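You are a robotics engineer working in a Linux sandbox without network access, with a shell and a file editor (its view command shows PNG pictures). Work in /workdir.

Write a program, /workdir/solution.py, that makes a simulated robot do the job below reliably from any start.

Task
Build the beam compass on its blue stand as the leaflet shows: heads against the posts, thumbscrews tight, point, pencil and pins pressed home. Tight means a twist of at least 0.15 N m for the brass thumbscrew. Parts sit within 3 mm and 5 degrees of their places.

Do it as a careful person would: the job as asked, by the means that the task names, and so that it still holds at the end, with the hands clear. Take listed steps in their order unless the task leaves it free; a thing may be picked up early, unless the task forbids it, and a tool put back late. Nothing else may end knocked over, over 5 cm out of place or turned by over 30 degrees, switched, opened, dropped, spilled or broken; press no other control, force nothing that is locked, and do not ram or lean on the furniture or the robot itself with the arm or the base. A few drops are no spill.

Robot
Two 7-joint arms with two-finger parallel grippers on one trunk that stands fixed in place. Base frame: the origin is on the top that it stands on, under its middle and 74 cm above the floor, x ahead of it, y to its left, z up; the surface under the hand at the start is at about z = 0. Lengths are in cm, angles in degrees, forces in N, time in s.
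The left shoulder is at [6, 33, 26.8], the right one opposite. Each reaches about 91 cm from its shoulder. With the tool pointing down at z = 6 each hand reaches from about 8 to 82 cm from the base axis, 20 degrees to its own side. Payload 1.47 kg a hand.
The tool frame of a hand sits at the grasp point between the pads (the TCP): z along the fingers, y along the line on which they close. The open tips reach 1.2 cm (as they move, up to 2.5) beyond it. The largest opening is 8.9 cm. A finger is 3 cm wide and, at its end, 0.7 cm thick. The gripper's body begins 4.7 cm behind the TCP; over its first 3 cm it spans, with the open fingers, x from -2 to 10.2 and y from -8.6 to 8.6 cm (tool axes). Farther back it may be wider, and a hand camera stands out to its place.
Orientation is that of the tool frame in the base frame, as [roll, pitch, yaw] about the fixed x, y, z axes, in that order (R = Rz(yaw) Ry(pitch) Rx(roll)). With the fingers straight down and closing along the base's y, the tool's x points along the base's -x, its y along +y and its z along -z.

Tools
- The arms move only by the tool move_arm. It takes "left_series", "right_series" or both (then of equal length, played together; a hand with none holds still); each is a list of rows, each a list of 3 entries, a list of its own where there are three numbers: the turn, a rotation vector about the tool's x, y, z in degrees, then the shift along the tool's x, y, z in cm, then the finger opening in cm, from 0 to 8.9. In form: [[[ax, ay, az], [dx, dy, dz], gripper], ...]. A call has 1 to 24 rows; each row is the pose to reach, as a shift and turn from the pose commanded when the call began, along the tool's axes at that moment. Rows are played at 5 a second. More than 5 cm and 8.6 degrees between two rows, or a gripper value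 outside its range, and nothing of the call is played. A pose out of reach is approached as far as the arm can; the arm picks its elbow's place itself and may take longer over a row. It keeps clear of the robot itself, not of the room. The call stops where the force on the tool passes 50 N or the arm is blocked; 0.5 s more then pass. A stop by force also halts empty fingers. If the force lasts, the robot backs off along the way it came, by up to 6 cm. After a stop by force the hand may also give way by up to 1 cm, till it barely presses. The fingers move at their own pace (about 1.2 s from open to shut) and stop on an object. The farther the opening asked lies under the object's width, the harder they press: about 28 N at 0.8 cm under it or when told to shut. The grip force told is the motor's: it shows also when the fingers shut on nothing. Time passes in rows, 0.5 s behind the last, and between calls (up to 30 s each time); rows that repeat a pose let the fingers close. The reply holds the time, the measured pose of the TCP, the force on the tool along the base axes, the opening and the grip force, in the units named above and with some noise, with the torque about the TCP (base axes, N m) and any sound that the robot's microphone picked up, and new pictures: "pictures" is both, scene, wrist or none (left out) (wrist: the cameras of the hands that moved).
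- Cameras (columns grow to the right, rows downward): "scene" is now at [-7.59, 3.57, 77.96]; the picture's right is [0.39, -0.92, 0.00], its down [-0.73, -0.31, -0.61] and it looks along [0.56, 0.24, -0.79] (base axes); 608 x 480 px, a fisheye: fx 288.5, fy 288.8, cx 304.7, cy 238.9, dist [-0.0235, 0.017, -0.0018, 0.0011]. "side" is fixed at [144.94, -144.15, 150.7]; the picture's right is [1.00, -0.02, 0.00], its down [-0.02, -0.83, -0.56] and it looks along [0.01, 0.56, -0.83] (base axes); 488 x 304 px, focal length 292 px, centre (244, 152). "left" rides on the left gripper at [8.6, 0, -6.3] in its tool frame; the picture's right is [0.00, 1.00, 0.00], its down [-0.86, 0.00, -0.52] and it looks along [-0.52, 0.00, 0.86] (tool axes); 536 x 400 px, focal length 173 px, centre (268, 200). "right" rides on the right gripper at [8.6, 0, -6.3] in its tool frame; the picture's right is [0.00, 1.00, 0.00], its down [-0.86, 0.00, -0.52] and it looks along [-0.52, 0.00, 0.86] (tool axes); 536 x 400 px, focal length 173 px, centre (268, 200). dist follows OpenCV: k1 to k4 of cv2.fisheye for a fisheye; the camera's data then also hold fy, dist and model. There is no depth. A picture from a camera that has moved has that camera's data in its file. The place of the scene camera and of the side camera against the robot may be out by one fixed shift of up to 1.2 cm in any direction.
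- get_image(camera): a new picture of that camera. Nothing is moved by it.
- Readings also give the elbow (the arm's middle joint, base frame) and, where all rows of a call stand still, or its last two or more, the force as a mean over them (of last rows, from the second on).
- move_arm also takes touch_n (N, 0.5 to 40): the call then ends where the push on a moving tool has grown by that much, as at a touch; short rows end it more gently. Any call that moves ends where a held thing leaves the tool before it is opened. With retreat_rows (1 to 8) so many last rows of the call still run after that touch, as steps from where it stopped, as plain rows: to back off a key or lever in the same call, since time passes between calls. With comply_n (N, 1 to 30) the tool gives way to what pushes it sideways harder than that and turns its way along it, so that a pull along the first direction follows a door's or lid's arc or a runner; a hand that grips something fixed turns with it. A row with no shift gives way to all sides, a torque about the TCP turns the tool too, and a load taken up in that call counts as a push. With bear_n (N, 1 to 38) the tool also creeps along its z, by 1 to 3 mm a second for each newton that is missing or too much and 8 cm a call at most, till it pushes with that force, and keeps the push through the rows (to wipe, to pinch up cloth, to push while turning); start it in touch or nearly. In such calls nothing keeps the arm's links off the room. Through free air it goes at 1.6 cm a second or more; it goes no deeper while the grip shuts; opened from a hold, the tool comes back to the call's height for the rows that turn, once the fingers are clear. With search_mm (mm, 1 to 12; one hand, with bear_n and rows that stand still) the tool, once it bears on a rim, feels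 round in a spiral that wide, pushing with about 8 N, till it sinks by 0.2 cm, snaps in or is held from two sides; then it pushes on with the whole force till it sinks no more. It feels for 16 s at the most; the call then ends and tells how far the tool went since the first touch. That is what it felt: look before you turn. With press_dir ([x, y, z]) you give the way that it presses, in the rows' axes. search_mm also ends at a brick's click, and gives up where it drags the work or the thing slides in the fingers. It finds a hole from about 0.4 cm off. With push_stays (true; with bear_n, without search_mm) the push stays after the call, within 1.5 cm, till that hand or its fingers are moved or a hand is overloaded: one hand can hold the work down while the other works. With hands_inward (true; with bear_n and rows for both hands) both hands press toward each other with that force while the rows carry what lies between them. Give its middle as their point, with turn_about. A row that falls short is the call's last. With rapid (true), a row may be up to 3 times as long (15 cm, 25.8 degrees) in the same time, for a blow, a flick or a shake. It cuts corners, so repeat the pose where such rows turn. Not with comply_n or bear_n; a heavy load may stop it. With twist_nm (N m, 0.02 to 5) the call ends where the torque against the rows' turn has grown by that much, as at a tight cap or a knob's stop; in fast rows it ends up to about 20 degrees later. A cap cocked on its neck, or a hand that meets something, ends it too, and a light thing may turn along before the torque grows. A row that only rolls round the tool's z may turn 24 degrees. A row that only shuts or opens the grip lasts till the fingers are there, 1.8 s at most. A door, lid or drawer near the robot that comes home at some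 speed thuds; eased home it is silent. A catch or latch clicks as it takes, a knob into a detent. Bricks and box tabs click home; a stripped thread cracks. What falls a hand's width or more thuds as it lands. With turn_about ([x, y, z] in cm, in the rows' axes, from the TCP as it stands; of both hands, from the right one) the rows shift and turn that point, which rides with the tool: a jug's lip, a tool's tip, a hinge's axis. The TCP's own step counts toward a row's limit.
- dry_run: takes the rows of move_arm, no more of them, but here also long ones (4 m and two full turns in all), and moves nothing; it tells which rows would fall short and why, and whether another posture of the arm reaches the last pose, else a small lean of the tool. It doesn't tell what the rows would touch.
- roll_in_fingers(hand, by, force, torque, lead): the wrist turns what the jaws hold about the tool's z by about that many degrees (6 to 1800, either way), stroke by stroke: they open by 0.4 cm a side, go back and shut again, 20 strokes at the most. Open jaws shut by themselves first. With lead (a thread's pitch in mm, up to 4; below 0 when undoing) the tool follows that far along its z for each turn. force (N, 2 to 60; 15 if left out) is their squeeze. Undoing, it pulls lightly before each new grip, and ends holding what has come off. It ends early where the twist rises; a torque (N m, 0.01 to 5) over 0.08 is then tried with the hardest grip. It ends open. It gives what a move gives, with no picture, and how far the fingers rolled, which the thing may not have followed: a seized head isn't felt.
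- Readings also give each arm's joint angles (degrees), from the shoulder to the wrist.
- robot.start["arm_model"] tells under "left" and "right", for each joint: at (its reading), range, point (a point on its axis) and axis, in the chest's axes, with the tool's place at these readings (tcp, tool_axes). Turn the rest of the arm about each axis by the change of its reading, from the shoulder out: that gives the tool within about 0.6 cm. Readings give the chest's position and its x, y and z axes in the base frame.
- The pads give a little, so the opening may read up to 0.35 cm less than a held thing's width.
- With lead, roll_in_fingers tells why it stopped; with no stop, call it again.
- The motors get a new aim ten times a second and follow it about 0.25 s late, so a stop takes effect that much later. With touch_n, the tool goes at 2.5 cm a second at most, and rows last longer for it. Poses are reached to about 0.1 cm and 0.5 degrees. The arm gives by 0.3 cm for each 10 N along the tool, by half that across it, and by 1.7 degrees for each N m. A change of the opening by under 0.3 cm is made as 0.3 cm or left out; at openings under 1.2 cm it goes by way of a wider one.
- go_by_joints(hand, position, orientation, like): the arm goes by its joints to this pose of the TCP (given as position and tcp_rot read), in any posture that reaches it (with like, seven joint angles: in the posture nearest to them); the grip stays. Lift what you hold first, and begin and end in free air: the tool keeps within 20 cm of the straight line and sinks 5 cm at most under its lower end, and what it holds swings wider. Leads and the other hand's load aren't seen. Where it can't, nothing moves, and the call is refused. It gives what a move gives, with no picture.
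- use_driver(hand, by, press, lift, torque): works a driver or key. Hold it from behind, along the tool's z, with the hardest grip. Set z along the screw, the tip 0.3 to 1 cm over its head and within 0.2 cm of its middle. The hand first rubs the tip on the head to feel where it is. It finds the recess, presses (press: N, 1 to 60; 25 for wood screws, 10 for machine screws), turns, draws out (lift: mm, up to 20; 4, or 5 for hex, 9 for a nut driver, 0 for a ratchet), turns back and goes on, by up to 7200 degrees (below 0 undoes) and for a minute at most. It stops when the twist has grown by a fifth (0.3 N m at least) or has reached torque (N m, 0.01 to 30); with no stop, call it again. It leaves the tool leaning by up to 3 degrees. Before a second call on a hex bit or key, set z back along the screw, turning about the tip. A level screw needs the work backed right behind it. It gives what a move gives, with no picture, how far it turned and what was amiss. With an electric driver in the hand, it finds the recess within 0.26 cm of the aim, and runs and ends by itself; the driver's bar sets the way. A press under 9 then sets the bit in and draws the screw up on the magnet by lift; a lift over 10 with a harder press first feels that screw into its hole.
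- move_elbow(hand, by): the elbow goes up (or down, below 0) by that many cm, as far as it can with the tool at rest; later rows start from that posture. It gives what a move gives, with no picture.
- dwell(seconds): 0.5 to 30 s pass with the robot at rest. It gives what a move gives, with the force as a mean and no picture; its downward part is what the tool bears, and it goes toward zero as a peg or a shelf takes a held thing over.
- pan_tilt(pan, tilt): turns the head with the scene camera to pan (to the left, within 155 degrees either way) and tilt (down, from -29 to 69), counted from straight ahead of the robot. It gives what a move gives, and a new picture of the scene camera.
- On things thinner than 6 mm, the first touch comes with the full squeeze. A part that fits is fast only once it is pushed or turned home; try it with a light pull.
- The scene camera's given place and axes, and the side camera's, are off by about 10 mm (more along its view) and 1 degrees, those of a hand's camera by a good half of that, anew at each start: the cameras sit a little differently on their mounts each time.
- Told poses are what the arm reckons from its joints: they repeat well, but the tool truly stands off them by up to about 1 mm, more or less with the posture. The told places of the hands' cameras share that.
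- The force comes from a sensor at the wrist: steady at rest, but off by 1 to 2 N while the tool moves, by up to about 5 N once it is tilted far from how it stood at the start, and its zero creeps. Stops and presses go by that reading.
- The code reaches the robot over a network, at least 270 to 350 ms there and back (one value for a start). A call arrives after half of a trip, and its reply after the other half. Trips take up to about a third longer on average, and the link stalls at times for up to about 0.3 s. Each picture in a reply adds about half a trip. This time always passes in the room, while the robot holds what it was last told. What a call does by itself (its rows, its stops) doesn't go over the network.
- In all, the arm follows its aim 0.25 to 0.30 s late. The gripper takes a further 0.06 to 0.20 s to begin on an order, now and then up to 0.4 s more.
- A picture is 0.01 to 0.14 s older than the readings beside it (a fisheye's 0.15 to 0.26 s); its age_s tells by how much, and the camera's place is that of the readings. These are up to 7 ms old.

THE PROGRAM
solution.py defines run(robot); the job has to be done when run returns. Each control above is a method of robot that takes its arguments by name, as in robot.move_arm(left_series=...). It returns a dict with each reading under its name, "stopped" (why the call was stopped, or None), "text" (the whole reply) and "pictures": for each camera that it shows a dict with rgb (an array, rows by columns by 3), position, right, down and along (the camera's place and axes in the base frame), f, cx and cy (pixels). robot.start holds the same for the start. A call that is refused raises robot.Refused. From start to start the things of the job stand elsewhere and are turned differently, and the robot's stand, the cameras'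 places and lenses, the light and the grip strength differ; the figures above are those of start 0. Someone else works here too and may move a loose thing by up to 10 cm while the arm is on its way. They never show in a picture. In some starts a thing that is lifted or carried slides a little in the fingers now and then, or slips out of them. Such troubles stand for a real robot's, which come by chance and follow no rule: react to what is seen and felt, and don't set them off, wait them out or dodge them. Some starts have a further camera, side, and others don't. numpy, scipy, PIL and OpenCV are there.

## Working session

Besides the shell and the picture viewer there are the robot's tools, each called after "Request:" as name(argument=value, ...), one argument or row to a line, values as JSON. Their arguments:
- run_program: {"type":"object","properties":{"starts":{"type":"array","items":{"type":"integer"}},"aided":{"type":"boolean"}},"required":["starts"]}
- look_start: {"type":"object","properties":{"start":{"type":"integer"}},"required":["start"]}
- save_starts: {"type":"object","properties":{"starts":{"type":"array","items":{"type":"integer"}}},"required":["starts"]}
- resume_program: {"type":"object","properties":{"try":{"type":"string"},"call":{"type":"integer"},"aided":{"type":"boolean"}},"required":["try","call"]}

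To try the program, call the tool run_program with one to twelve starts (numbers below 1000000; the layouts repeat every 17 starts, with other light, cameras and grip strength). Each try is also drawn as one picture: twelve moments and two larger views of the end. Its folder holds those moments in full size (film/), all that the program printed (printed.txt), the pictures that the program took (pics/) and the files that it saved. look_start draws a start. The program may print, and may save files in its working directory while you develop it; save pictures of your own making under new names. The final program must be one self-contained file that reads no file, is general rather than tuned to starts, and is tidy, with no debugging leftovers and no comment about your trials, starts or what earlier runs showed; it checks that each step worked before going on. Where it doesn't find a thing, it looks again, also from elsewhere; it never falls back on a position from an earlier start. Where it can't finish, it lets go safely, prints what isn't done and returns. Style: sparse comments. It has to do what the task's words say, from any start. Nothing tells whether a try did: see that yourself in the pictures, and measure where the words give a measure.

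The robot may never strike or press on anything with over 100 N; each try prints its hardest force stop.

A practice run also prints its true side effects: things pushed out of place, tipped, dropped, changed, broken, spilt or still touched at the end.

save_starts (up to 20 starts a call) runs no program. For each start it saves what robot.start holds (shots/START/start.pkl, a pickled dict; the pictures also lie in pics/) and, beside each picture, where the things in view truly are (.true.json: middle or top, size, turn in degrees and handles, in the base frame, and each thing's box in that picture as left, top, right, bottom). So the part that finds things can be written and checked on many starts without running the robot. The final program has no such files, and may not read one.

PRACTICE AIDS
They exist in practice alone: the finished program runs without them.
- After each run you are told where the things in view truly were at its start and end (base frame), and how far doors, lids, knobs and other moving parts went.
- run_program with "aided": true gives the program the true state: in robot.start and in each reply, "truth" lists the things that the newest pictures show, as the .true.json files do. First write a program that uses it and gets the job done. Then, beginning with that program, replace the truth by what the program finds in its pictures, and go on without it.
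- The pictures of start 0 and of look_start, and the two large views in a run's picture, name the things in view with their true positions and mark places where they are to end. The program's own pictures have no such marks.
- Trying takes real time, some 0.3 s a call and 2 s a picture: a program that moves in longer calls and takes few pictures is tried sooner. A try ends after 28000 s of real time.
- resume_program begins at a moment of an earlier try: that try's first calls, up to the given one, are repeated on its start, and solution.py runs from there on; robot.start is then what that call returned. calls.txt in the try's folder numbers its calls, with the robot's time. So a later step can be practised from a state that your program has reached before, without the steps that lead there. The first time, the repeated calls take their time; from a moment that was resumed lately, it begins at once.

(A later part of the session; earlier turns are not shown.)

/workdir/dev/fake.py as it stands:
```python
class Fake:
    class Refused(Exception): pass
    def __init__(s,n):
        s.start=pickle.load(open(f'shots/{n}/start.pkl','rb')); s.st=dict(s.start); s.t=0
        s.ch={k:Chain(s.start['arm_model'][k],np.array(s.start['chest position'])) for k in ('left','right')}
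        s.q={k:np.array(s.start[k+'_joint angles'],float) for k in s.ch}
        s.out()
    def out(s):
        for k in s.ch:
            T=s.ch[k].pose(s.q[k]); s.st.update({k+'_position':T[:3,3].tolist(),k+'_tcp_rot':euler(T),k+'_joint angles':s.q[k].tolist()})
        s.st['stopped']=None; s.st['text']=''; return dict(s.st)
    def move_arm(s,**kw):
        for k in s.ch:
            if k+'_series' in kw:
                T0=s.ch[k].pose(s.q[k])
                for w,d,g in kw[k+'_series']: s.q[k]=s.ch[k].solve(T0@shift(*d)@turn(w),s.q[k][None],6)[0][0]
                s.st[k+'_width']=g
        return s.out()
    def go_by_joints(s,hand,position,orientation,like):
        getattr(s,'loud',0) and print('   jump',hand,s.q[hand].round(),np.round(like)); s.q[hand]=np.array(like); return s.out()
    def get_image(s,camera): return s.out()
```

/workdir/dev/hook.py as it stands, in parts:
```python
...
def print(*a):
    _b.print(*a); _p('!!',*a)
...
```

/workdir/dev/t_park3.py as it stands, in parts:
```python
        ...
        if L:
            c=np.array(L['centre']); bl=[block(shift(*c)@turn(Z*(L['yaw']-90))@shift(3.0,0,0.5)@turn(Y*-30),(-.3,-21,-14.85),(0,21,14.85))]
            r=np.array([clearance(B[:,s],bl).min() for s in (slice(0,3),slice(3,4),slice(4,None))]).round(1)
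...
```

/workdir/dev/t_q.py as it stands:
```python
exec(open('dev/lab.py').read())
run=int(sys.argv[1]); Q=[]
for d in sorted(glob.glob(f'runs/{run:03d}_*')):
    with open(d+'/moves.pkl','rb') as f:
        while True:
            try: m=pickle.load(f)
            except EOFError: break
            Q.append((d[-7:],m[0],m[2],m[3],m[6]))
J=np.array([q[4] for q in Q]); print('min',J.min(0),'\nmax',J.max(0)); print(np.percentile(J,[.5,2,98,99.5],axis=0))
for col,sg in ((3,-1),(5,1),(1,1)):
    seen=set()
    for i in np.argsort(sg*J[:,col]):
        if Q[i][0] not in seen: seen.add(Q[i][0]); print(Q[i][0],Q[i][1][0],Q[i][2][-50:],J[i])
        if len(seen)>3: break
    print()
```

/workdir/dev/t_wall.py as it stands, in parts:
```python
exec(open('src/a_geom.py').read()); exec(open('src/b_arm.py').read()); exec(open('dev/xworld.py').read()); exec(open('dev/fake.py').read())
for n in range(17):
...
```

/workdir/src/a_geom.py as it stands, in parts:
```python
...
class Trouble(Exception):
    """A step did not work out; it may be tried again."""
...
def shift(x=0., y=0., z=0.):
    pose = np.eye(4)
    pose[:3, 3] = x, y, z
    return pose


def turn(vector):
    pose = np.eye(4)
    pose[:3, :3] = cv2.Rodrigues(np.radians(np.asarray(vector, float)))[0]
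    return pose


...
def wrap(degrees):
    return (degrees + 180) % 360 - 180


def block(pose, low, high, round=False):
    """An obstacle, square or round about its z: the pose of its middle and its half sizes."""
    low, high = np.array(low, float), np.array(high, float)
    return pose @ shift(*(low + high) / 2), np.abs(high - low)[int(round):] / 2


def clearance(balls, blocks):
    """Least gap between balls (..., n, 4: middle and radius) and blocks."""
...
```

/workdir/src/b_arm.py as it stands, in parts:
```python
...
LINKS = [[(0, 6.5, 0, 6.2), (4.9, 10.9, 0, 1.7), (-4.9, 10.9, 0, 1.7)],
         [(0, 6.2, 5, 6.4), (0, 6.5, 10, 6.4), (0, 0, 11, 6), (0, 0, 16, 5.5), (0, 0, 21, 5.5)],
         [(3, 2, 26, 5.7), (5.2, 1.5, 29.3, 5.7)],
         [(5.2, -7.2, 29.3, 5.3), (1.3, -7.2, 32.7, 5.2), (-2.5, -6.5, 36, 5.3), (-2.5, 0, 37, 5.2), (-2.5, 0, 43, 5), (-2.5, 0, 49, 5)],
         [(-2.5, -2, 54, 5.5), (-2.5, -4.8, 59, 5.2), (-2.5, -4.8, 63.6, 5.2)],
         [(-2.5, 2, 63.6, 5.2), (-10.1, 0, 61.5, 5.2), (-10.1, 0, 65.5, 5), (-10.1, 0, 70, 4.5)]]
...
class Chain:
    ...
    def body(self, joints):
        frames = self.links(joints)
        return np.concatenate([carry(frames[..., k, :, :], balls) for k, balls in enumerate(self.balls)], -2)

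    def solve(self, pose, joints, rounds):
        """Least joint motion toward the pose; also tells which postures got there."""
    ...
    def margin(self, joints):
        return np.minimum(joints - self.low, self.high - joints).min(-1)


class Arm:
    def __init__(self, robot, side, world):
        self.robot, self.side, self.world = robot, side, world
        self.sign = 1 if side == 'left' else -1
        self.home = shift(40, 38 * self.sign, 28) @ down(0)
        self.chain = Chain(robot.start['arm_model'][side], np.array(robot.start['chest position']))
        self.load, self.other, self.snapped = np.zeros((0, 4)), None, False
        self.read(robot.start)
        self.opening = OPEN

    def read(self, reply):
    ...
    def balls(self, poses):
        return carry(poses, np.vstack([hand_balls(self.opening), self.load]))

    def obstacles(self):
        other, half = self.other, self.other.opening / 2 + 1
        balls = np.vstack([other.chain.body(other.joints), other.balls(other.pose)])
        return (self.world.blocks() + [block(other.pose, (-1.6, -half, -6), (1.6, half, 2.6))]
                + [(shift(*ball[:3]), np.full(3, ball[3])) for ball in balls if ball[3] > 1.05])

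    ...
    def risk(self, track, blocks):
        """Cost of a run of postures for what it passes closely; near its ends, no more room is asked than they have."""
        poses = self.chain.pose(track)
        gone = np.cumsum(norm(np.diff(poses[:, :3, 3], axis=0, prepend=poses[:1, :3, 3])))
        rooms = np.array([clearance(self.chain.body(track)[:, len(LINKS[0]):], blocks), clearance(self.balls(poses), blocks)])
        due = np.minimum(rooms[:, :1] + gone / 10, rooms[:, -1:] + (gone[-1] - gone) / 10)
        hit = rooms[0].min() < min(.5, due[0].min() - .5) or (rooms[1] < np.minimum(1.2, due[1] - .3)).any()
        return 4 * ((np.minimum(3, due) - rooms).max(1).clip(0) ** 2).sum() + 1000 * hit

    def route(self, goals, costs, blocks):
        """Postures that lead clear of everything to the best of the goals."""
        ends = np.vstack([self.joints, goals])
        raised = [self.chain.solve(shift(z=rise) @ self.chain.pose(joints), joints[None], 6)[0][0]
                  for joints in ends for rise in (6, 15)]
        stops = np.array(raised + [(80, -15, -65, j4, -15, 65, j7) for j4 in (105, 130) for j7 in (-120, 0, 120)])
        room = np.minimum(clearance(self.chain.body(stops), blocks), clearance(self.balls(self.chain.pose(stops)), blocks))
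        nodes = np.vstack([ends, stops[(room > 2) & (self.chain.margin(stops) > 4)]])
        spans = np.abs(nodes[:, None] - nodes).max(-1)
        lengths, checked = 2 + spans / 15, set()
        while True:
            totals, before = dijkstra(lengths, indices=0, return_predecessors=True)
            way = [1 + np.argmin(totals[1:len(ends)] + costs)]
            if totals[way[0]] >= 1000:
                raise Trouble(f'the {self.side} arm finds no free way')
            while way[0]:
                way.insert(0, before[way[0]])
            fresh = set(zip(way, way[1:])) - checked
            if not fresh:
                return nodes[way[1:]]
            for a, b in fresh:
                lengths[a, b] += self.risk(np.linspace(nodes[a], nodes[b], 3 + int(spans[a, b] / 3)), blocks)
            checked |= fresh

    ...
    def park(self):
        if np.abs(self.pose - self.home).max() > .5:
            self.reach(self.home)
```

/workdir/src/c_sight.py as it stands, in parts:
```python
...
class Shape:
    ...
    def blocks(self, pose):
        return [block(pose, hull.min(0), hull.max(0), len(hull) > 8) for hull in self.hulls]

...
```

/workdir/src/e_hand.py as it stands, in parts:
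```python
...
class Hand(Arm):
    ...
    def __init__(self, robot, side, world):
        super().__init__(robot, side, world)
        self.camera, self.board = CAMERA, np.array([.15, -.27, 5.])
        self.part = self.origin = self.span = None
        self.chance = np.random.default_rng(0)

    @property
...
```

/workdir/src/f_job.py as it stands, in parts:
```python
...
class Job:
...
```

```bash
cd /workdir && sed -i 's/shift(3.0,0,0.5)/shift(2.6,0,0.4)/' dev/t_park3.py && python3 dev/t_park3.py | cut -c1-170 | awk '{print}' | sort -t' ' -k3,3n | head -90
```

```text
101 yc -5.0 leaflet [16.8, -1.6, 13.3] r ok j1 48 [ 6.3  8.3 11.7] at start 6.3 l ok j1 83 [ 7.2 10.6 14.7] at start 11.3
11 yc -5.0 leaflet [16.5, -5.3, 13.3] r ok j1 45 [4.7 6.1 9.5] at start 4.7 l ok j1 84 [ 9.6 13.3 17.4] at start 13.9
113 yc -5.0 leaflet [16.5, -5.3, 13.3] r ok j1 53 [ 5.5  7.3 10.5] at start 5.5 l ok j1 71 [ 9.6 13.3 17.4] at start 12.6
114 yc -5.0 leaflet [16.2, 2.0, 13.3] r ok j1 83 [10.5 12.8 15.2] at start 11.1 l ok j1 57 [ 5.7  9.  13.3] at start 6.8
115 yc -5.0 leaflet [17.1, -2.9, 13.3] r ok j1 48 [ 5.3  7.4 11. ] at start 5.3 l ok j1 81 [ 9.  12.4 16.6] at start 12.6
118 yc -5.0 leaflet [16.8, -1.6, 13.3] r ok j1 41 [ 5.5  7.3 10.7] at start 5.5 l ok j1 82 [ 7.5 10.9 15.1] at start 11.2
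12 yc -5.0 leaflet [16.2, 2.0, 13.3] r ok j1 46 [ 7.1  9.2 12.6] at start 7.1 l ok j1 86 [ 5.7  9.  13.3] at start 9.3
13 yc -5.0 leaflet [17.1, -2.9, 13.3] r ok j1 83 [ 8.2 10.3 12.2] at start 8.5 l ok j1 72 [ 9.  12.4 16.6] at start 11.8
130 yc -5.0 leaflet [16.5, -5.3, 13.3] r ok j1 40 [4.2 5.9 9.5] at start 4.2 l ok j1 82 [ 9.1 12.9 16.9] at start 13.8
131 yc -5.0 leaflet [16.2, 2.0, 13.3] r ok j1 27 [3.7 6.2 9. ] at start 3.7 l ok j1 55 [ 5.7  9.  13.3] at start 6.6
132 yc -5.0 leaflet [17.1, -2.9, 13.3] r ok j1 56 [ 6.2  8.2 11.9] at start 6.2 l ok j1 84 [ 9.  12.4 16.6] at start 12.9
135 yc -5.0 leaflet [16.8, -1.6, 13.3] r ok j1 43 [ 5.7  7.6 11. ] at start 5.7 l ok j1 84 [ 7.5 10.9 15.1] at start 11.4
147 yc -5.0 leaflet [16.5, -5.3, 13.3] r ok j1 42 [4.4 6.2 9.8] at start 4.4 l ok j1 70 [ 9.6 13.3 17.4] at start 12.5
148 yc -5.0 leaflet [16.2, 2.0, 13.3] r ok j1 45 [ 7.   9.  12.3] at start 7.0 l ok j1 55 [ 5.7  9.  13.3] at start 6.6
149 yc -5.0 leaflet [17.1, -2.9, 13.3] r ok j1 43 [ 4.8  6.7 10.2] at start 4.8 l ok j1 69 [ 9.  12.4 16.6] at start 11.4
152 yc -5.0 leaflet [16.8, -1.6, 13.3] r ok j1 36 [ 4.9  6.7 10. ] at start 4.9 l ok j1 71 [ 7.5 10.9 15.2] at start 10.1
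16 yc -5.0 leaflet [16.8, -1.6, 13.3] r ok j1 48 [ 6.2  8.3 11.8] at start 6.2 l ok j1 81 [ 7.5 10.9 15.1] at start 11.1
0 yc None leaflet None r ok j1 57  l ok j1 63 
105 yc 0.0 leaflet [16.4, -1.1, 13.3] r ok j1 38 [ 5.   6.8 10.2] at start 5.0 l ok j1 67 [ 6.9 10.3 14.6] at start 9.0
108 yc 0.0 leaflet [16.5, 2.8, 13.3] r ok j1 105 [11.9 15.7 17.7] at start 14.2 l ok j1 66 [ 4.7  8.1 12.4] at start 6.6
109 yc 0.0 leaflet [16.2, 1.0, 13.3] r ok j1 35 [ 5.1  7.  10.2] at start 5.1 l ok j1 57 [7.2 3.5 0.5] at start 7.2
110 yc 0.0 leaflet [16.1, -2.3, 13.3] r ok j1 43 [ 4.7  6.7 10.2] at start 4.7 l FAIL j1 -91 [8.4 7.5 8.5] at start 8.4
116 yc None leaflet None r ok j1 105  l ok j1 64 
122 yc 0.0 leaflet [16.4, -1.1, 13.3] r ok j1 44 [ 5.7  7.6 11.1] at start 5.7 l ok j1 56 [ 6.9 10.3 14.6] at start 7.9
125 yc 0.0 leaflet [16.5, 2.8, 13.3] r ok j1 77 [11.7 14.9 18.9] at start 11.7 l ok j1 91 [ 4.4  7.8 12.1] at start 8.7
126 yc 0.0 leaflet [16.2, 1.0, 13.3] r ok j1 26 [3.3 5.5 8.5] at start 3.3 l ok j1 58 [ 6.2  9.5 13.8] at start 7.4
127 yc 0.0 leaflet [16.1, -2.3, 13.3] r ok j1 27 [3.  4.3 7.6] at start 3.0 l ok j1 -52 [1.5 3.4 5.4] at start 2.1
139 yc 0.0 leaflet [16.4, -1.1, 13.3] r ok j1 36 [4.8 6.5 9.9] at start 4.8 l ok j1 55 [ 6.9 10.3 14.6] at start 7.8
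142 yc 0.0 leaflet None r ok j1 84  l ok j1 49 
143 yc 0.0 leaflet [16.2, 1.0, 13.3] r ok j1 41 [ 5.8  7.7 11. ] at start 5.8 l ok j1 79 [ 6.2  9.5 13.8] at start 9.3
144 yc 0.0 leaflet [16.1, -2.3, 13.3] r ok j1 35 [3.9 5.8 9.3] at start 3.9 l ok j1 65 [ 7.5 10.9 15.1] at start 9.5
146 yc None leaflet None r ok j1 106  l ok j1 62 
156 yc 0.0 leaflet [16.4, -1.1, 13.3] r ok j1 44 [ 5.7  7.6 11.1] at start 5.7 l ok j1 64 [ 6.9 10.3 14.6] at start 8.8
159 yc 0.0 leaflet [16.5, 2.8, 13.3] r ok j1 -40 [2.2 4.4 7.1] at start 2.4 l ok j1 44 [ 4.4  7.3 11.5] at start 4.4
3 yc 0.0 leaflet [16.4, -1.1, 13.3] r ok j1 6 [0.3 2.8 6. ] at start 0.3 l ok j1 64 [ 6.9 10.3 14.5] at start 8.7
48 yc None leaflet None r FAIL j1 -44  l ok j1 55 
6 yc None leaflet [16.5, 2.8, 13.3] r ok j1 -38 [2.2 4.4 7.1] at start 2.6 l ok j1 55 [ 4.8  8.1 12.4] at start 5.6
7 yc 0.0 leaflet [16.2, 1.0, 13.3] r ok j1 49 [ 6.7  8.7 12.1] at start 6.7 l ok j1 83 [ 5.9  9.2 13.4] at start 9.7
8 yc 0.0 leaflet [16.1, -2.3, 13.3] r ok j1 31 [3.4 4.5 7.6] at start 3.4 l ok j1 57 [ 7.5 11.  15.1] at start 8.6
None
1 yc 5.0 leaflet None r ok j1 77  l ok j1 67 
10 yc 5.0 leaflet [16.8, 2.8, 13.3] r ok j1 -40 [2.3 4.5 7.1] at start 2.6 l ok j1 72 [ 5.   8.3 12.6] at start 7.5
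100 yc 5.0 leaflet [16.7, 3.3, 13.3] r ok j1 -39 [2.8 4.9 7.5] at start 3.2 l ok j1 59 [ 4.4  7.8 12.1] at start 5.6
102 yc 5.0 leaflet None r ok j1 -38  l ok j1 60 
103 yc 5.0 leaflet [16.1, 3.4, 13.3] r ok j1 103 [11.7 15.7 17.5] at start 13.9 l ok j1 67 [ 5.1  8.3 12.5] at start 7.0
104 yc 5.0 leaflet [17.0, -1.1, 13.3] r ok j1 31 [4.8 5.  7.4] at start 4.8 l ok j1 105 [12.8 11.9  7.8] at start 12.8
106 yc 5.0 leaflet [16.6, 0.3, 13.3] r ok j1 26 [4.2 5.4 8.2] at start 4.2 l ok j1 57 [ 6.4  9.8 14. ] at start 7.5
107 yc 5.0 leaflet [16.7, 0.4, 13.3] r ok j1 38 [ 5.6  7.2 10.3] at start 5.6 l ok j1 59 [ 6.7 10.  14.3] at start 7.9
111 yc 5.0 leaflet [15.7, 0.0, 13.3] r ok j1 35 [4.5 2.5 3.3] at start 4.5 l ok j1 68 [ 5.8  9.3 13.6] at start 8.1
112 yc 5.0 leaflet [16.8, 2.8, 13.3] r ok j1 -40 [2.3 4.5 7.1] at start 2.6 l ok j1 57 [ 5.   8.3 12.6] at start 6.1
117 yc 5.0 leaflet None r ok j1 77  l ok j1 65 
119 yc 5.0 leaflet None r ok j1 74  l ok j1 56 
120 yc 5.0 leaflet None r ok j1 -40  l ok j1 60 
121 yc 5.0 leaflet [17.0, -1.1, 13.3] r ok j1 17 [3.1 2.9 5.1] at start 3.1 l ok j1 71 [ 7.3 10.7 15. ] at start 9.9
123 yc 5.0 leaflet [16.6, 0.3, 13.3] r ok j1 26 [4.3 5.2 7.9] at start 4.3 l ok j1 68 [ 6.4  9.8 14. ] at start 8.6
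124 yc 5.0 leaflet [16.7, 0.4, 13.3] r ok j1 26 [3.9 4.8 7.3] at start 3.9 l ok j1 57 [ 6.6 10.  14.3] at start 7.7
128 yc 5.0 leaflet None r ok j1 48  l ok j1 60 
129 yc 5.0 leaflet [16.8, 2.8, 13.3] r ok j1 105 [12.1 15.9 17.2] at start 14.3 l ok j1 40 [ 4.2  7.5 11.8] at start 4.2
133 yc 5.0 leaflet [16.7, 2.1, 13.3] r ok j1 -40 [1.6 3.9 6.6] at start 2.0 l ok j1 74 [ 5.2  8.6 12.9] at start 7.9
134 yc 5.0 leaflet None r ok j1 105  l ok j1 68 
136 yc 5.0 leaflet [15.7, 2.4, 13.3] r FAIL j1 -43 [ 1.5  6.7 10.6] at start 1.5 l ok j1 46 [ 4.7  8.1 12.4] at start 4.7
137 yc 5.0 leaflet None r ok j1 103  l ok j1 57 
138 yc 5.0 leaflet [17.0, -1.1, 13.3] r ok j1 39 [ 5.6  7.1 10.2] at start 5.6 l ok j1 92 [ 7.3 10.7 15. ] at start 11.8
14 yc 5.0 leaflet None r ok j1 84  l ok j1 34 
140 yc 5.0 leaflet [16.6, 0.3, 13.3] r ok j1 24 [3.9 5.  7.6] at start 3.9 l ok j1 64 [ 6.4  9.8 14. ] at start 8.2
141 yc 5.0 leaflet [16.7, 0.4, 13.3] r ok j1 36 [ 5.4  7.1 10.3] at start 5.4 l ok j1 61 [ 6.7 10.  14.3] at start 8.2
145 yc 5.0 leaflet [15.7, 0.0, 13.3] r ok j1 105 [ 9.1 12.9 14.7] at start 11.3 l ok j1 46 [ 5.8  9.1 13.3] at start 5.8
15 yc 5.0 leaflet [16.7, 3.3, 13.3] r ok j1 -36 [2.8 4.9 7.5] at start 3.5 l ok j1 58 [ 4.4  7.7 12.1] at start 5.5
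150 yc 5.0 leaflet [16.7, 2.1, 13.3] r ok j1 74 [11.1 14.2 18.2] at start 11.1 l ok j1 54 [ 5.3  8.6 12.9] at start 6.0
151 yc 5.0 leaflet [16.7, 3.3, 13.3] r ok j1 34 [7.4 5.7 5.5] at start 7.4 l ok j1 56 [ 4.4  7.7 12.1] at start 5.3
153 yc 5.0 leaflet [15.7, 2.4, 13.3] r ok j1 24 [3.2 3.7 4.8] at start 3.2 l ok j1 56 [ 4.8  8.1 12.5] at start 5.7
154 yc 5.0 leaflet [16.1, 3.4, 13.3] r ok j1 105 [11.6 15.6 18.3] at start 14.1 l ok j1 56 [ 5.   8.2 12.5] at start 5.9
155 yc 5.0 leaflet [17.0, -1.1, 13.3] r ok j1 33 [5.  5.1 7.4] at start 5.0 l ok j1 47 [ 7.3 10.8 15. ] at start 7.3
157 yc 5.0 leaflet [16.6, 0.3, 13.3] r ok j1 30 [4.8 5.2 7.7] at start 4.8 l ok j1 10 [1.  4.3 7.9] at start 1.0
158 yc 5.0 leaflet [16.7, 0.4, 13.3] r ok j1 27 [4.1 4.9 7.4] at start 4.1 l ok j1 70 [ 6.6 10.  14.3] at start 9.0
2 yc 5.0 leaflet [17.0, -1.1, 13.3] r ok j1 43 [6.1 6.8 9.4] at start 6.1 l ok j1 -12 [0.7 3.8 7.2] at start 1.8
4 yc 5.0 leaflet [16.6, 0.3, 13.3] r ok j1 28 [4.5 5.5 8.3] at start 4.5 l ok j1 45 [ 6.2  9.4 13.5] at start 6.2
5 yc 5.0 leaflet [16.7, 0.4, 13.3] r ok j1 31 [4.8 5.1 7.5] at start 4.8 l ok j1 66 [ 6.7 10.  14.3] at start 8.7
9 yc 5.0 leaflet None r ok j1 81  l ok j1 74 
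```

```bash
cd /workdir && python3 - <<'E'
import re
p='src/b_arm.py'; s=open(p).read()
s=s.replace("""        rooms = np.array([clearance(self.chain.body(track)[:, len(LINKS[0]):], blocks), clearance(self.balls(poses), blocks)])
""","""        limbs = self.chain.body(track)[:, len(LINKS[0]) + 1:]  # the shoulder has no choice of way
        rooms = np.array([clearance(limbs, blocks), clearance(self.balls(poses), blocks)])
""")
open(p,'w').write(s)
E
python3 dev/t_park3.py | awk '/FAIL|^48 |^110 |^136 |^109 |^127 |^0 |^111 /' | cut -c1-170
cat > dev/t_park4.py <<'E'
exec(open('/workdir/dev/lab.py').read())
import os
ns=sorted(int(d) for d in os.listdir('/workdir/shots')); rng=np.random.default_rng(int(sys.argv[1])); bad=0; N=0; worst=[]
while N<int(sys.argv[2]):
    n=rng.choice(ns); f=Fake(n); ly=rng.uniform(-5.3,3.4)
    leaf=[block(shift(19.1,ly,13.7)@turn(Y*-30),(-.3,-21,-14.85),(0,21,14.85))]
    job=Job(f); side=rng.choice(['left','right']); h=job.hands[side]
    T=shift(*rng.uniform(-5,5,3))@h.pose
    q,good=h.chain.solve(T,np.array([[rng.uniform(-170,170),rng.uniform(-70,70),rng.uniform(-170,170),110,0,80,rng.uniform(-170,170)]]),60)
    q=wrap(q[0])
    if not good[0] or h.chain.margin(q)<3: continue
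    real=job.world.blocks()[:4]+leaf+h.obstacles()[6:]
    r0=clearance(h.chain.body(q),real)
    if r0<0.5 or clearance(h.balls(T),real)<1: continue
    N+=1; f.q[side]=q; h.read(f.out()); track=[q]
    g0=f.go_by_joints
    def g(hand,position,orientation,like):
        if hand==side: track.append(np.array(like))
        return g0(hand,position,orientation,like)
    f.go_by_joints=g
    try:
        for s in ('right','left'): job.hands[s].park()
    except Trouble as e: bad+=1; print(n,side,q.round(),T[:3,3],'room %.1f'%r0,e); continue
    track.append(h.joints); tr=np.vstack([np.linspace(a,b,20) for a,b in zip(track,track[1:])]); r=clearance(h.chain.body(tr)[:,3:],real[:5]).min()
    if r<min(r0-.3,1.5): print('   near',n,side,q.round(),'%.1f -> %.1f'%(r0,r))
print(bad,N)
E
time python3 dev/t_park4.py 0 200
```

```text
0 yc None leaflet None r ok j1 57  l ok j1 63 
48 yc None leaflet None r ok j1 -44  l ok j1 55 
109 yc 0.0 leaflet [16.2, 1.0, 13.3] r ok j1 35 [ 5.1  7.  10.2] at start 5.1 l ok j1 57 [7.2 3.5 0.5] at start 7.2
110 yc 0.0 leaflet [16.1, -2.3, 13.3] r ok j1 43 [ 4.7  6.7 10.2] at start 4.7 l ok j1 -91 [1.5 3.4 5.5] at start 8.4
111 yc 5.0 leaflet [15.7, 0.0, 13.3] r ok j1 35 [4.5 2.5 3.3] at start 4.5 l ok j1 68 [ 5.8  9.3 13.6] at start 8.1
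127 yc 0.0 leaflet [16.1, -2.3, 13.3] r ok j1 27 [3.  4.3 7.6] at start 3.0 l ok j1 -52 [1.5 3.4 5.4] at start 2.1
136 yc 5.0 leaflet [15.7, 2.4, 13.3] r ok j1 -43 [1.5 3.8 6.7] at start 1.5 l ok j1 46 [ 4.7  8.1 12.4] at start 4.7
157 right [-163.   -7. -149.   91.   -4.   83. -131.] [41.44  3.65 34.13] room 13.0 the right arm finds no free way
   near 131 right [-106.    7.  145.  114.   -4.   72. -140.] 4.5 -> 0.1
   near 132 right [ -79.   44.  139.  118.  -27.   98. -115.] 3.0 -> 1.3
   near 138 left [-137.   48.  157.  126.  -17.   99. -155.] 4.6 -> 1.4
   near 15 right [-163.  -34.  151.   82.   17.   68.  166.] 5.5 -> -0.4
   near 121 right [   7.   93.  142.   74. -113.  138. -111.] 1.0 -> 0.2
   near 133 right [-155.  -45.  128.   60.   34.   88.  163.] 4.8 -> 0.4
109 right [-32.  72. 132. 104. -57. 123. -91.] [37.72 -9.75 36.51] room 1.9 the right arm finds no free way
4 right [-168.    8. -157.  121.    3.   66. -147.] [41.49 -7.47 25.06] room 12.9 the right arm finds no free way
   near 127 left [-104.  -61.   44.  115.   41.  111.  119.] 3.1 -> -0.3
   near 102 right [-142.  -38.  121.   79.   32.   81.  159.] 4.6 -> 0.3
   near 139 right [-125.    6.  164.  115.   -2.   70. -140.] 8.4 -> 1.1
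   near 142 right [-108.   55.  131.  129.  -39.   93. -145.] 5.6 -> 0.9
117 left [ -37.  114.  163.  120.  -72.  164. -101.] [40.12 35.86 28.53] room 1.2 the left arm finds no free way
   near 118 left [-137.   27.  162.  113.   -8.   93. -153.] 9.0 -> 1.3
   near 155 right [-108.  -21.  129.   74.   16.   93. -157.] 2.9 -> -1.1
   near 116 right [-107.  -49.   84.  116.   50.   78.  139.] 3.1 -> 1.1
13 left [-30. 115. 150. 123. -81. 152. -96.] [41.94 23.23 24.89] room 5.1 the left arm finds no free way
   near 137 right [-81. -24.  68. 115.  23.  75. 159.] 1.2 -> -0.4
   near 121 left [-93. -58.  62. 126.  49.  90. 132.] 0.6 -> -0.9
105 left [  24.  114. -170.  112.  104.  171.  123.] [47.19 30.46 28.34] room 0.7 the left arm finds no free way
   near 116 left [-146.   34.  155.  117.  -14.   94. -168.] 8.2 -> 0.4
133 right [-149.  -99.   46.   76.  114.  129.  147.] [ 67.5  -35.2   20.11] room 1.9 the right arm finds no free way
136 right [ -39.  103.  139.   89. -111.  138. -145.] [ 61.99 -36.13  22.61] room 2.5 the right arm finds no free way
   near 2 left [-98.  -5.  72. 104.   5.  78. 152.] 4.1 -> 0.4
128 left [-151. -103.   22.  114.   67.  156.   89.] [39.63 39.03 32.73] room 1.5 the left arm finds no free way
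9 200
real	1m15.733s
user	1m13.861s
sys	0m0.300s
```

```bash
cd /workdir && python3 - <<'E'
p='src/b_arm.py'; s=open(p).read()
s=s.replace("""    def route(self, goals, costs, blocks):
        \"\"\"Postures that lead clear of everything to the best of the goals.\"\"\"
""","""    def route(self, goals, costs, blocks, detours=0):
        \"\"\"Postures that lead clear of everything to the best of the goals; random detours are the last resort.\"\"\"
""")
s=s.replace("""        stops = np.array(raised + [(80, -15, -65, j4, -15, 65, j7) for j4 in (105, 130) for j7 in (-120, 0, 120)])
""","""        stops = np.array(raised + [(80, -15, -65, j4, -15, 65, j7) for j4 in (105, 130) for j7 in (-120, 0, 120)])
        stops = np.vstack([stops, self.chance.normal(np.linspace(self.joints, goals[0], detours), 30)])
""")
s=s.replace("""            if totals[way[0]] >= 1000:
                raise Trouble(f'the {self.side} arm finds no free way')
""","""            if totals[way[0]] >= 1000:
                if detours:
                    raise Trouble(f'the {self.side} arm finds no free way')
                return self.route(goals[:2], costs[:2], blocks, 60)
""")
s=s.replace("""        self.load, self.other, self.snapped = np.zeros((0, 4)), None, False
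""","""        self.load, self.other, self.snapped = np.zeros((0, 4)), None, False
        self.chance = np.random.default_rng(0)
""")
open(p,'w').write(s)
p='src/e_hand.py'; s=open(p).read()
s=s.replace("""        self.part = self.origin = self.span = None
        self.chance = np.random.default_rng(0)
""","""        self.part = self.origin = self.span = None
""")
open(p,'w').write(s)
p='dev/t_park4.py'; s=open(p).read()
s=s.replace("print('   near',n,side,q.round(),'%.1f -> %.1f'%(r0,r))","B=h.chain.body(tr); k=3+np.argmin([clearance(B[:,[k]],real[:5]).min() for k in range(3,B.shape[1])]); print('   near',n,side,q.round(),'%.1f -> %.1f'%(r0,r),'ball',k,'leaf %.1f'%ly,'link1 %.1f'%clearance(B[:,:3],leaf).min())")
open(p,'w').write(s)
E
time python3 dev/t_park4.py 0 200
```

```text
157 right [-163.   -7. -149.   91.   -4.   83. -131.] [41.44  3.65 34.13] room 13.0 the right arm finds no free way
   near 131 right [-106.    7.  145.  114.   -4.   72. -140.] 4.5 -> 0.1 ball 3 leaf -3.1 link1 -2.3
   near 132 right [ -79.   44.  139.  118.  -27.   98. -115.] 3.0 -> 1.3 ball 3 leaf -1.6 link1 -1.5
   near 138 left [-137.   48.  157.  126.  -17.   99. -155.] 4.6 -> 1.4 ball 3 leaf 1.5 link1 -1.4
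   near 15 right [-163.  -34.  151.   82.   17.   68.  166.] 5.5 -> -0.4 ball 3 leaf -3.5 link1 -2.6
   near 121 right [   7.   93.  142.   74. -113.  138. -111.] 1.0 -> 0.2 ball 4 leaf 2.4 link1 1.8
   near 133 right [-155.  -45.  128.   60.   34.   88.  163.] 4.8 -> 0.4 ball 3 leaf -1.5 link1 -1.2
4 right [-168.    8. -157.  121.    3.   66. -147.] [41.49 -7.47 25.06] room 12.9 the right arm finds no free way
   near 127 left [-104.  -61.   44.  115.   41.  111.  119.] 3.1 -> -0.3 ball 9 leaf -3.6 link1 2.9
   near 102 right [-142.  -38.  121.   79.   32.   81.  159.] 4.6 -> 0.3 ball 3 leaf -2.1 link1 -1.4
   near 139 right [-125.    6.  164.  115.   -2.   70. -140.] 8.4 -> 1.1 ball 3 leaf -1.2 link1 -1.3
   near 142 right [-108.   55.  131.  129.  -39.   93. -145.] 5.6 -> 0.9 ball 3 leaf -2.2 link1 -1.5
117 left [ -37.  114.  163.  120.  -72.  164. -101.] [40.12 35.86 28.53] room 1.2 the left arm finds no free way
   near 118 left [-137.   27.  162.  113.   -8.   93. -153.] 9.0 -> 1.3 ball 3 leaf 1.5 link1 -1.2
   near 155 right [-108.  -21.  129.   74.   16.   93. -157.] 2.9 -> -1.1 ball 3 leaf -4.3 link1 -3.3
   near 116 right [-107.  -49.   84.  116.   50.   78.  139.] 3.1 -> 1.1 ball 3 leaf -0.0 link1 -0.5
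   near 137 right [-81. -24.  68. 115.  23.  75. 159.] 1.2 -> -0.4 ball 3 leaf -3.1 link1 -2.2
   near 121 left [-93. -58.  62. 126.  49.  90. 132.] 0.6 -> -0.9 ball 9 leaf -0.2 link1 -0.3
   near 105 left [  24.  114. -170.  112.  104.  171.  123.] 0.7 -> -0.9 ball 4 leaf -4.5 link1 5.3
   near 116 left [-146.   34.  155.  117.  -14.   94. -168.] 8.2 -> 0.4 ball 3 leaf 3.1 link1 -2.2
133 right [-149.  -99.   46.   76.  114.  129.  147.] [ 67.5  -35.2   20.11] room 1.9 the right arm finds no free way
136 right [ -39.  103.  139.   89. -111.  138. -145.] [ 61.99 -36.13  22.61] room 2.5 the right arm finds no free way
   near 2 left [-98.  -5.  72. 104.   5.  78. 152.] 4.1 -> 0.4 ball 3 leaf 2.7 link1 -1.9
128 left [-151. -103.   22.  114.   67.  156.   89.] [39.63 39.03 32.73] room 1.5 the left arm finds no free way
6 200
real	1m28.151s
user	1m26.167s
sys	0m0.410s
```

```bash
cd /workdir && grep -c "" runs/054_*/trace.txt; grep -h "CLOSE\|REFUSED\|SHOVE\|!!" runs/054_*/trace.txt | cut -c1-170 | sort | uniq -c | sort -rn | head -40; python3 dev/t_q.py 54 | tail -30; grep -h "== step press the left pin" runs/054_*/trace.txt
```

```text
runs/054_start13/trace.txt:504
runs/054_start17/trace.txt:601
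runs/054_start18/trace.txt:469
runs/054_start21/trace.txt:452
runs/054_start22/trace.txt:462
runs/054_start23/trace.txt:452
runs/054_start24/trace.txt:531
runs/054_start26/trace.txt:468
runs/054_start27/trace.txt:435
runs/054_start30/trace.txt:471
runs/054_start37/trace.txt:485
runs/054_start48/trace.txt:9
     11 !! The compass is built.
      7 !! getting bearings: the right arm finds no free way
      1 !! the red head: the left hand was stopped: stopped in row 4 (left hand): the held thing left the tool; the commanded pose is now the measured one
      1 !! the left thumbscrew: the left arm was stopped: stopped (left hand): the held thing left the tool; the commanded pose is now the measured one
      1 !! the beam: the left hand was stopped: stopped in row 4 (left hand): the held thing left the tool; the commanded pose is now the measured one
      1 !! the beam: the fingers did not close on it
      1 !! the beam: it is not to be seen
      1 !! Not mounted: the beam, the dark head, the red head, the right thumbscrew, the left thumbscrew, the point, the pencil, the right pin, the left pin
      1    SHOVE the beam
      1       REFUSED right [113.5  20.2 -92.6 138.8  17.   68.8 124.7] [ 80. -15. -65. 130. -15.  65. 120.] it found no way there; nothing moved
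      1       REFUSED right [ 95.   11.1 -95.3 145.9  19.7  64.3 118.8] [ 95.52 -20.08 -89.71 146.55 -12.28  71.78 116.49] it found no way there; nothing moved
      1       REFUSED right [ 94.8  10.4 -95.1 145.8  19.2  63.7 117.7] [ 95.6  -20.67 -89.82 146.5  -12.98  71.31 115.72] it found no way there; nothing moved
      1       REFUSED right [ 92.4  35.5 -91.  136.   45.4  54.5 121.1] [ 92.23 -18.87 -97.82 144.2   38.49  44.2   -5.37] it found no way there; nothing moved
      1       REFUSED right [ 92.4  35.5 -91.  136.   45.4  54.5 121.1] [  92.06  -73.25 -104.65  152.4    31.58   33.9  -131.83] it found no way there; nothing moved
      1       REFUSED right [ 90.5   9.9 -92.9 139.7  43.5  50.7  56.9] [ 92.23 -18.87 -97.82 144.2   38.49  44.2   -5.37] it found no way there; nothing moved
      1       REFUSED right [ 80.3 -38.8 -72.4 149.4 -46.3  55.1  88.9] [ 103.81  -70.95 -111.73  119.76   11.06   82.64 -118.29] it found no way there; nothing moved
      1       REFUSED right [ 79.6 -38.6 -71.8 149.8 -46.9  54.4  90.3] [ 101.51  -75.74 -109.13  120.37    6.73   81.55 -113.6 ] it found no way there; nothing moved
      1       REFUSED right [ 76.1 -43.4 -64.7 154.3 -61.3  69.  132.9] [ 141.03  -85.97 -102.95   93.42    2.85   96.31 -103.  ] it found no way there; nothing moved
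      1       REFUSED right [ 112.    35.5 -103.6  146.    44.6   53.2  121.4] [ 80. -15. -65. 105. -15.  65.   0.] it found no way there; nothing moved
      1       REFUSED right [ 109.    36.6 -107.5  148.9   46.1   52.8  125.1] [ 80. -15. -65. 105. -15.  65.   0.] it found no way there; nothing moved
      1       REFUSED right [  96.6   37.8 -102.8  145.3   47.2   54.9  123.2] [ 95.6  -20.67 -89.82 146.5  -12.98  71.31 115.72] it found no way there; nothing moved
      1       REFUSED right [  96.3   39.  -102.7  145.3   48.5   55.8  124.5] [ 95.52 -20.08 -89.71 146.55 -12.28  71.78 116.49] it found no way there; nothing moved
      1       REFUSED right [  96.1   39.5 -124.1  159.6   60.4   58.  -111.8] [ 130.05  -80.44 -106.45   95.74    3.61  105.67 -107.25] it found no way there; nothing moved
      1       REFUSED left [ 80.6  15.4 -80.6 114.5  39.   64.  -12.8] [ 96.22  -3.58 -98.28 116.56  39.57  72.4  -55.73] it found no way there; nothing moved
      1       REFUSED left [ 80.  -13.3 -56.5 147.  -16.4  41.8  82.6] [ 137.36  -41.94 -135.59  120.92   45.36   85.76 -142.61] it found no way there; nothing moved
      1       REFUSED left [ 79.1  37.1 -81.7 124.7  36.6  70.5 150.9] [ 86.7  -27.05 -64.8  152.67 -55.32  48.77 109.7 ] it found no way there; nothing moved
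      1       REFUSED left [ 73.1 -19.2 -57.7 150.  -24.1  43.   78.6] [ 122.19  -49.22 -126.08  121.03   33.45   84.73 -136.33] it found no way there; nothing moved
      1       REFUSED left [ 67.7  39.7 -67.5 112.2  43.5  58.3  26.9] [ 96.22  -3.58 -98.28 116.56  39.57  72.4  -55.73] it found no way there; nothing moved
      1       REFUSED left [ 48.9   6.6 -58.8 134.8   8.6  42.2   5.1] [  93.68  -38.   -117.8   144.32   50.09   71.18 -148.27] it found no way there; nothing moved
      1       REFUSED left [ 46.5  -6.9 -64.3 142.6  -8.7  40.7 108.8] [  87.81  -46.17 -112.36  145.06   43.27   65.07 -142.9 ] it found no way there; nothing moved
      1       REFUSED left [ 142.4   34.4 -102.8  155.6  -18.2   45.1  138.9] [ 80. -15. -65. 105. -15.  65.   0.] it found no way there; nothing moved
      1       CLOSE -0.1 l [ 125.   -54.1 -156.1   90.5   12.   104.8 -152.3] tighten>insert>fetch>pick>grasp>grip
      1       CLOSE -0.0 l [ 125.1  -54.1 -156.1   90.5   12.   104.8 -152.4] tighten>insert>fetch>pick>reach
min [  12.5  -96.9 -156.1   61.3 -105.5   18.6 -157.1] 
max [151.   55.5  15.8 167.5 125.3 117.2 162.6]
[[  25.4   -92.4  -133.31   79.9   -85.85   25.19 -150.61]
 [  30.8   -90.8  -121.8    90.8   -77.9    30.5  -145.04]
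 [ 138.2    37.6     8.77  158.2    47.14  100.9   136.3 ]
 [ 142.9    44.71   14.4   163.     58.83  107.3   147.91]]
start24 r slide_head>thread>fetch>pick>grasp>grip [ 81.9 -83.6 -84.6 167.5 -83.6  85.1 -43.2]
start17 l seat_beam>fetch>find>close_ups>look>reach [ 86.8 -47.9 -44.2 165.8 -33.9  49.1 162.6]
start37 l slide_head>thread>fetch>pick>grasp>move [  74.8  -33.2  -74.1  165.7  -56.9   39.4 -141.2]
start23 l tighten>insert>fetch>pick>reach>go>move [ 51.  -43.2 -61.3 163.3 -69.5  49.5  84.5]

start17 l seat_beam>fetch>find>close_ups>look>reach>go>move [ 87.7  10.7 -53.4 135.8  11.9  18.6   3.8]
start24 l seat_beam>fetch>find>close_ups>look>reach [ 97.6  17.  -53.4 130.2  13.4  21.9  13.9]
start37 l seat_beam>fetch>find>close_ups>look>reach [ 83.4  13.3 -41.  129.6  -2.6  22.8  31.6]
start13 l tighten>insert>fetch>pick>grasp>move [ 76.8   0.4 -66.  153.2  39.   23.9 -99.9]

start17 l seat_beam>fetch>find>leads>look>reach [ 66.3 -96.9 -58.2 165.4 -70.9 105.4  96. ]
start30 l tighten>insert>release>go>move [ 146.4  -94.1 -103.9   76.6   -4.3  105.8 -105.3]
start37 r tighten>insert>release>go>move [ 141.8  -93.8 -104.1   76.8   -5.2  111.2 -105.4]
start22 r tighten>insert>release>go>move [ 147.1  -93.8 -104.7   75.6   -3.3  106.3 -105.4]

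== step press the left pin t=1407 cpu 104 real 2489
== step press the left pin t=1778 cpu 254 real 2854
== step press the left pin t=1329 cpu 82 real 2214
== step press the left pin t=1330 cpu 116 real 2299
== step press the left pin t=1389 cpu 156 real 2255
== step press the left pin t=1313 cpu 116 real 2230
== step press the left pin t=1592 cpu 186 real 2630
== step press the left pin t=1354 cpu 126 real 2192
== step press the left pin t=1254 cpu 75 real 2062
== step press the left pin t=1393 cpu 97 real 2321
== step press the left pin t=1404 cpu 79 real 2304
```

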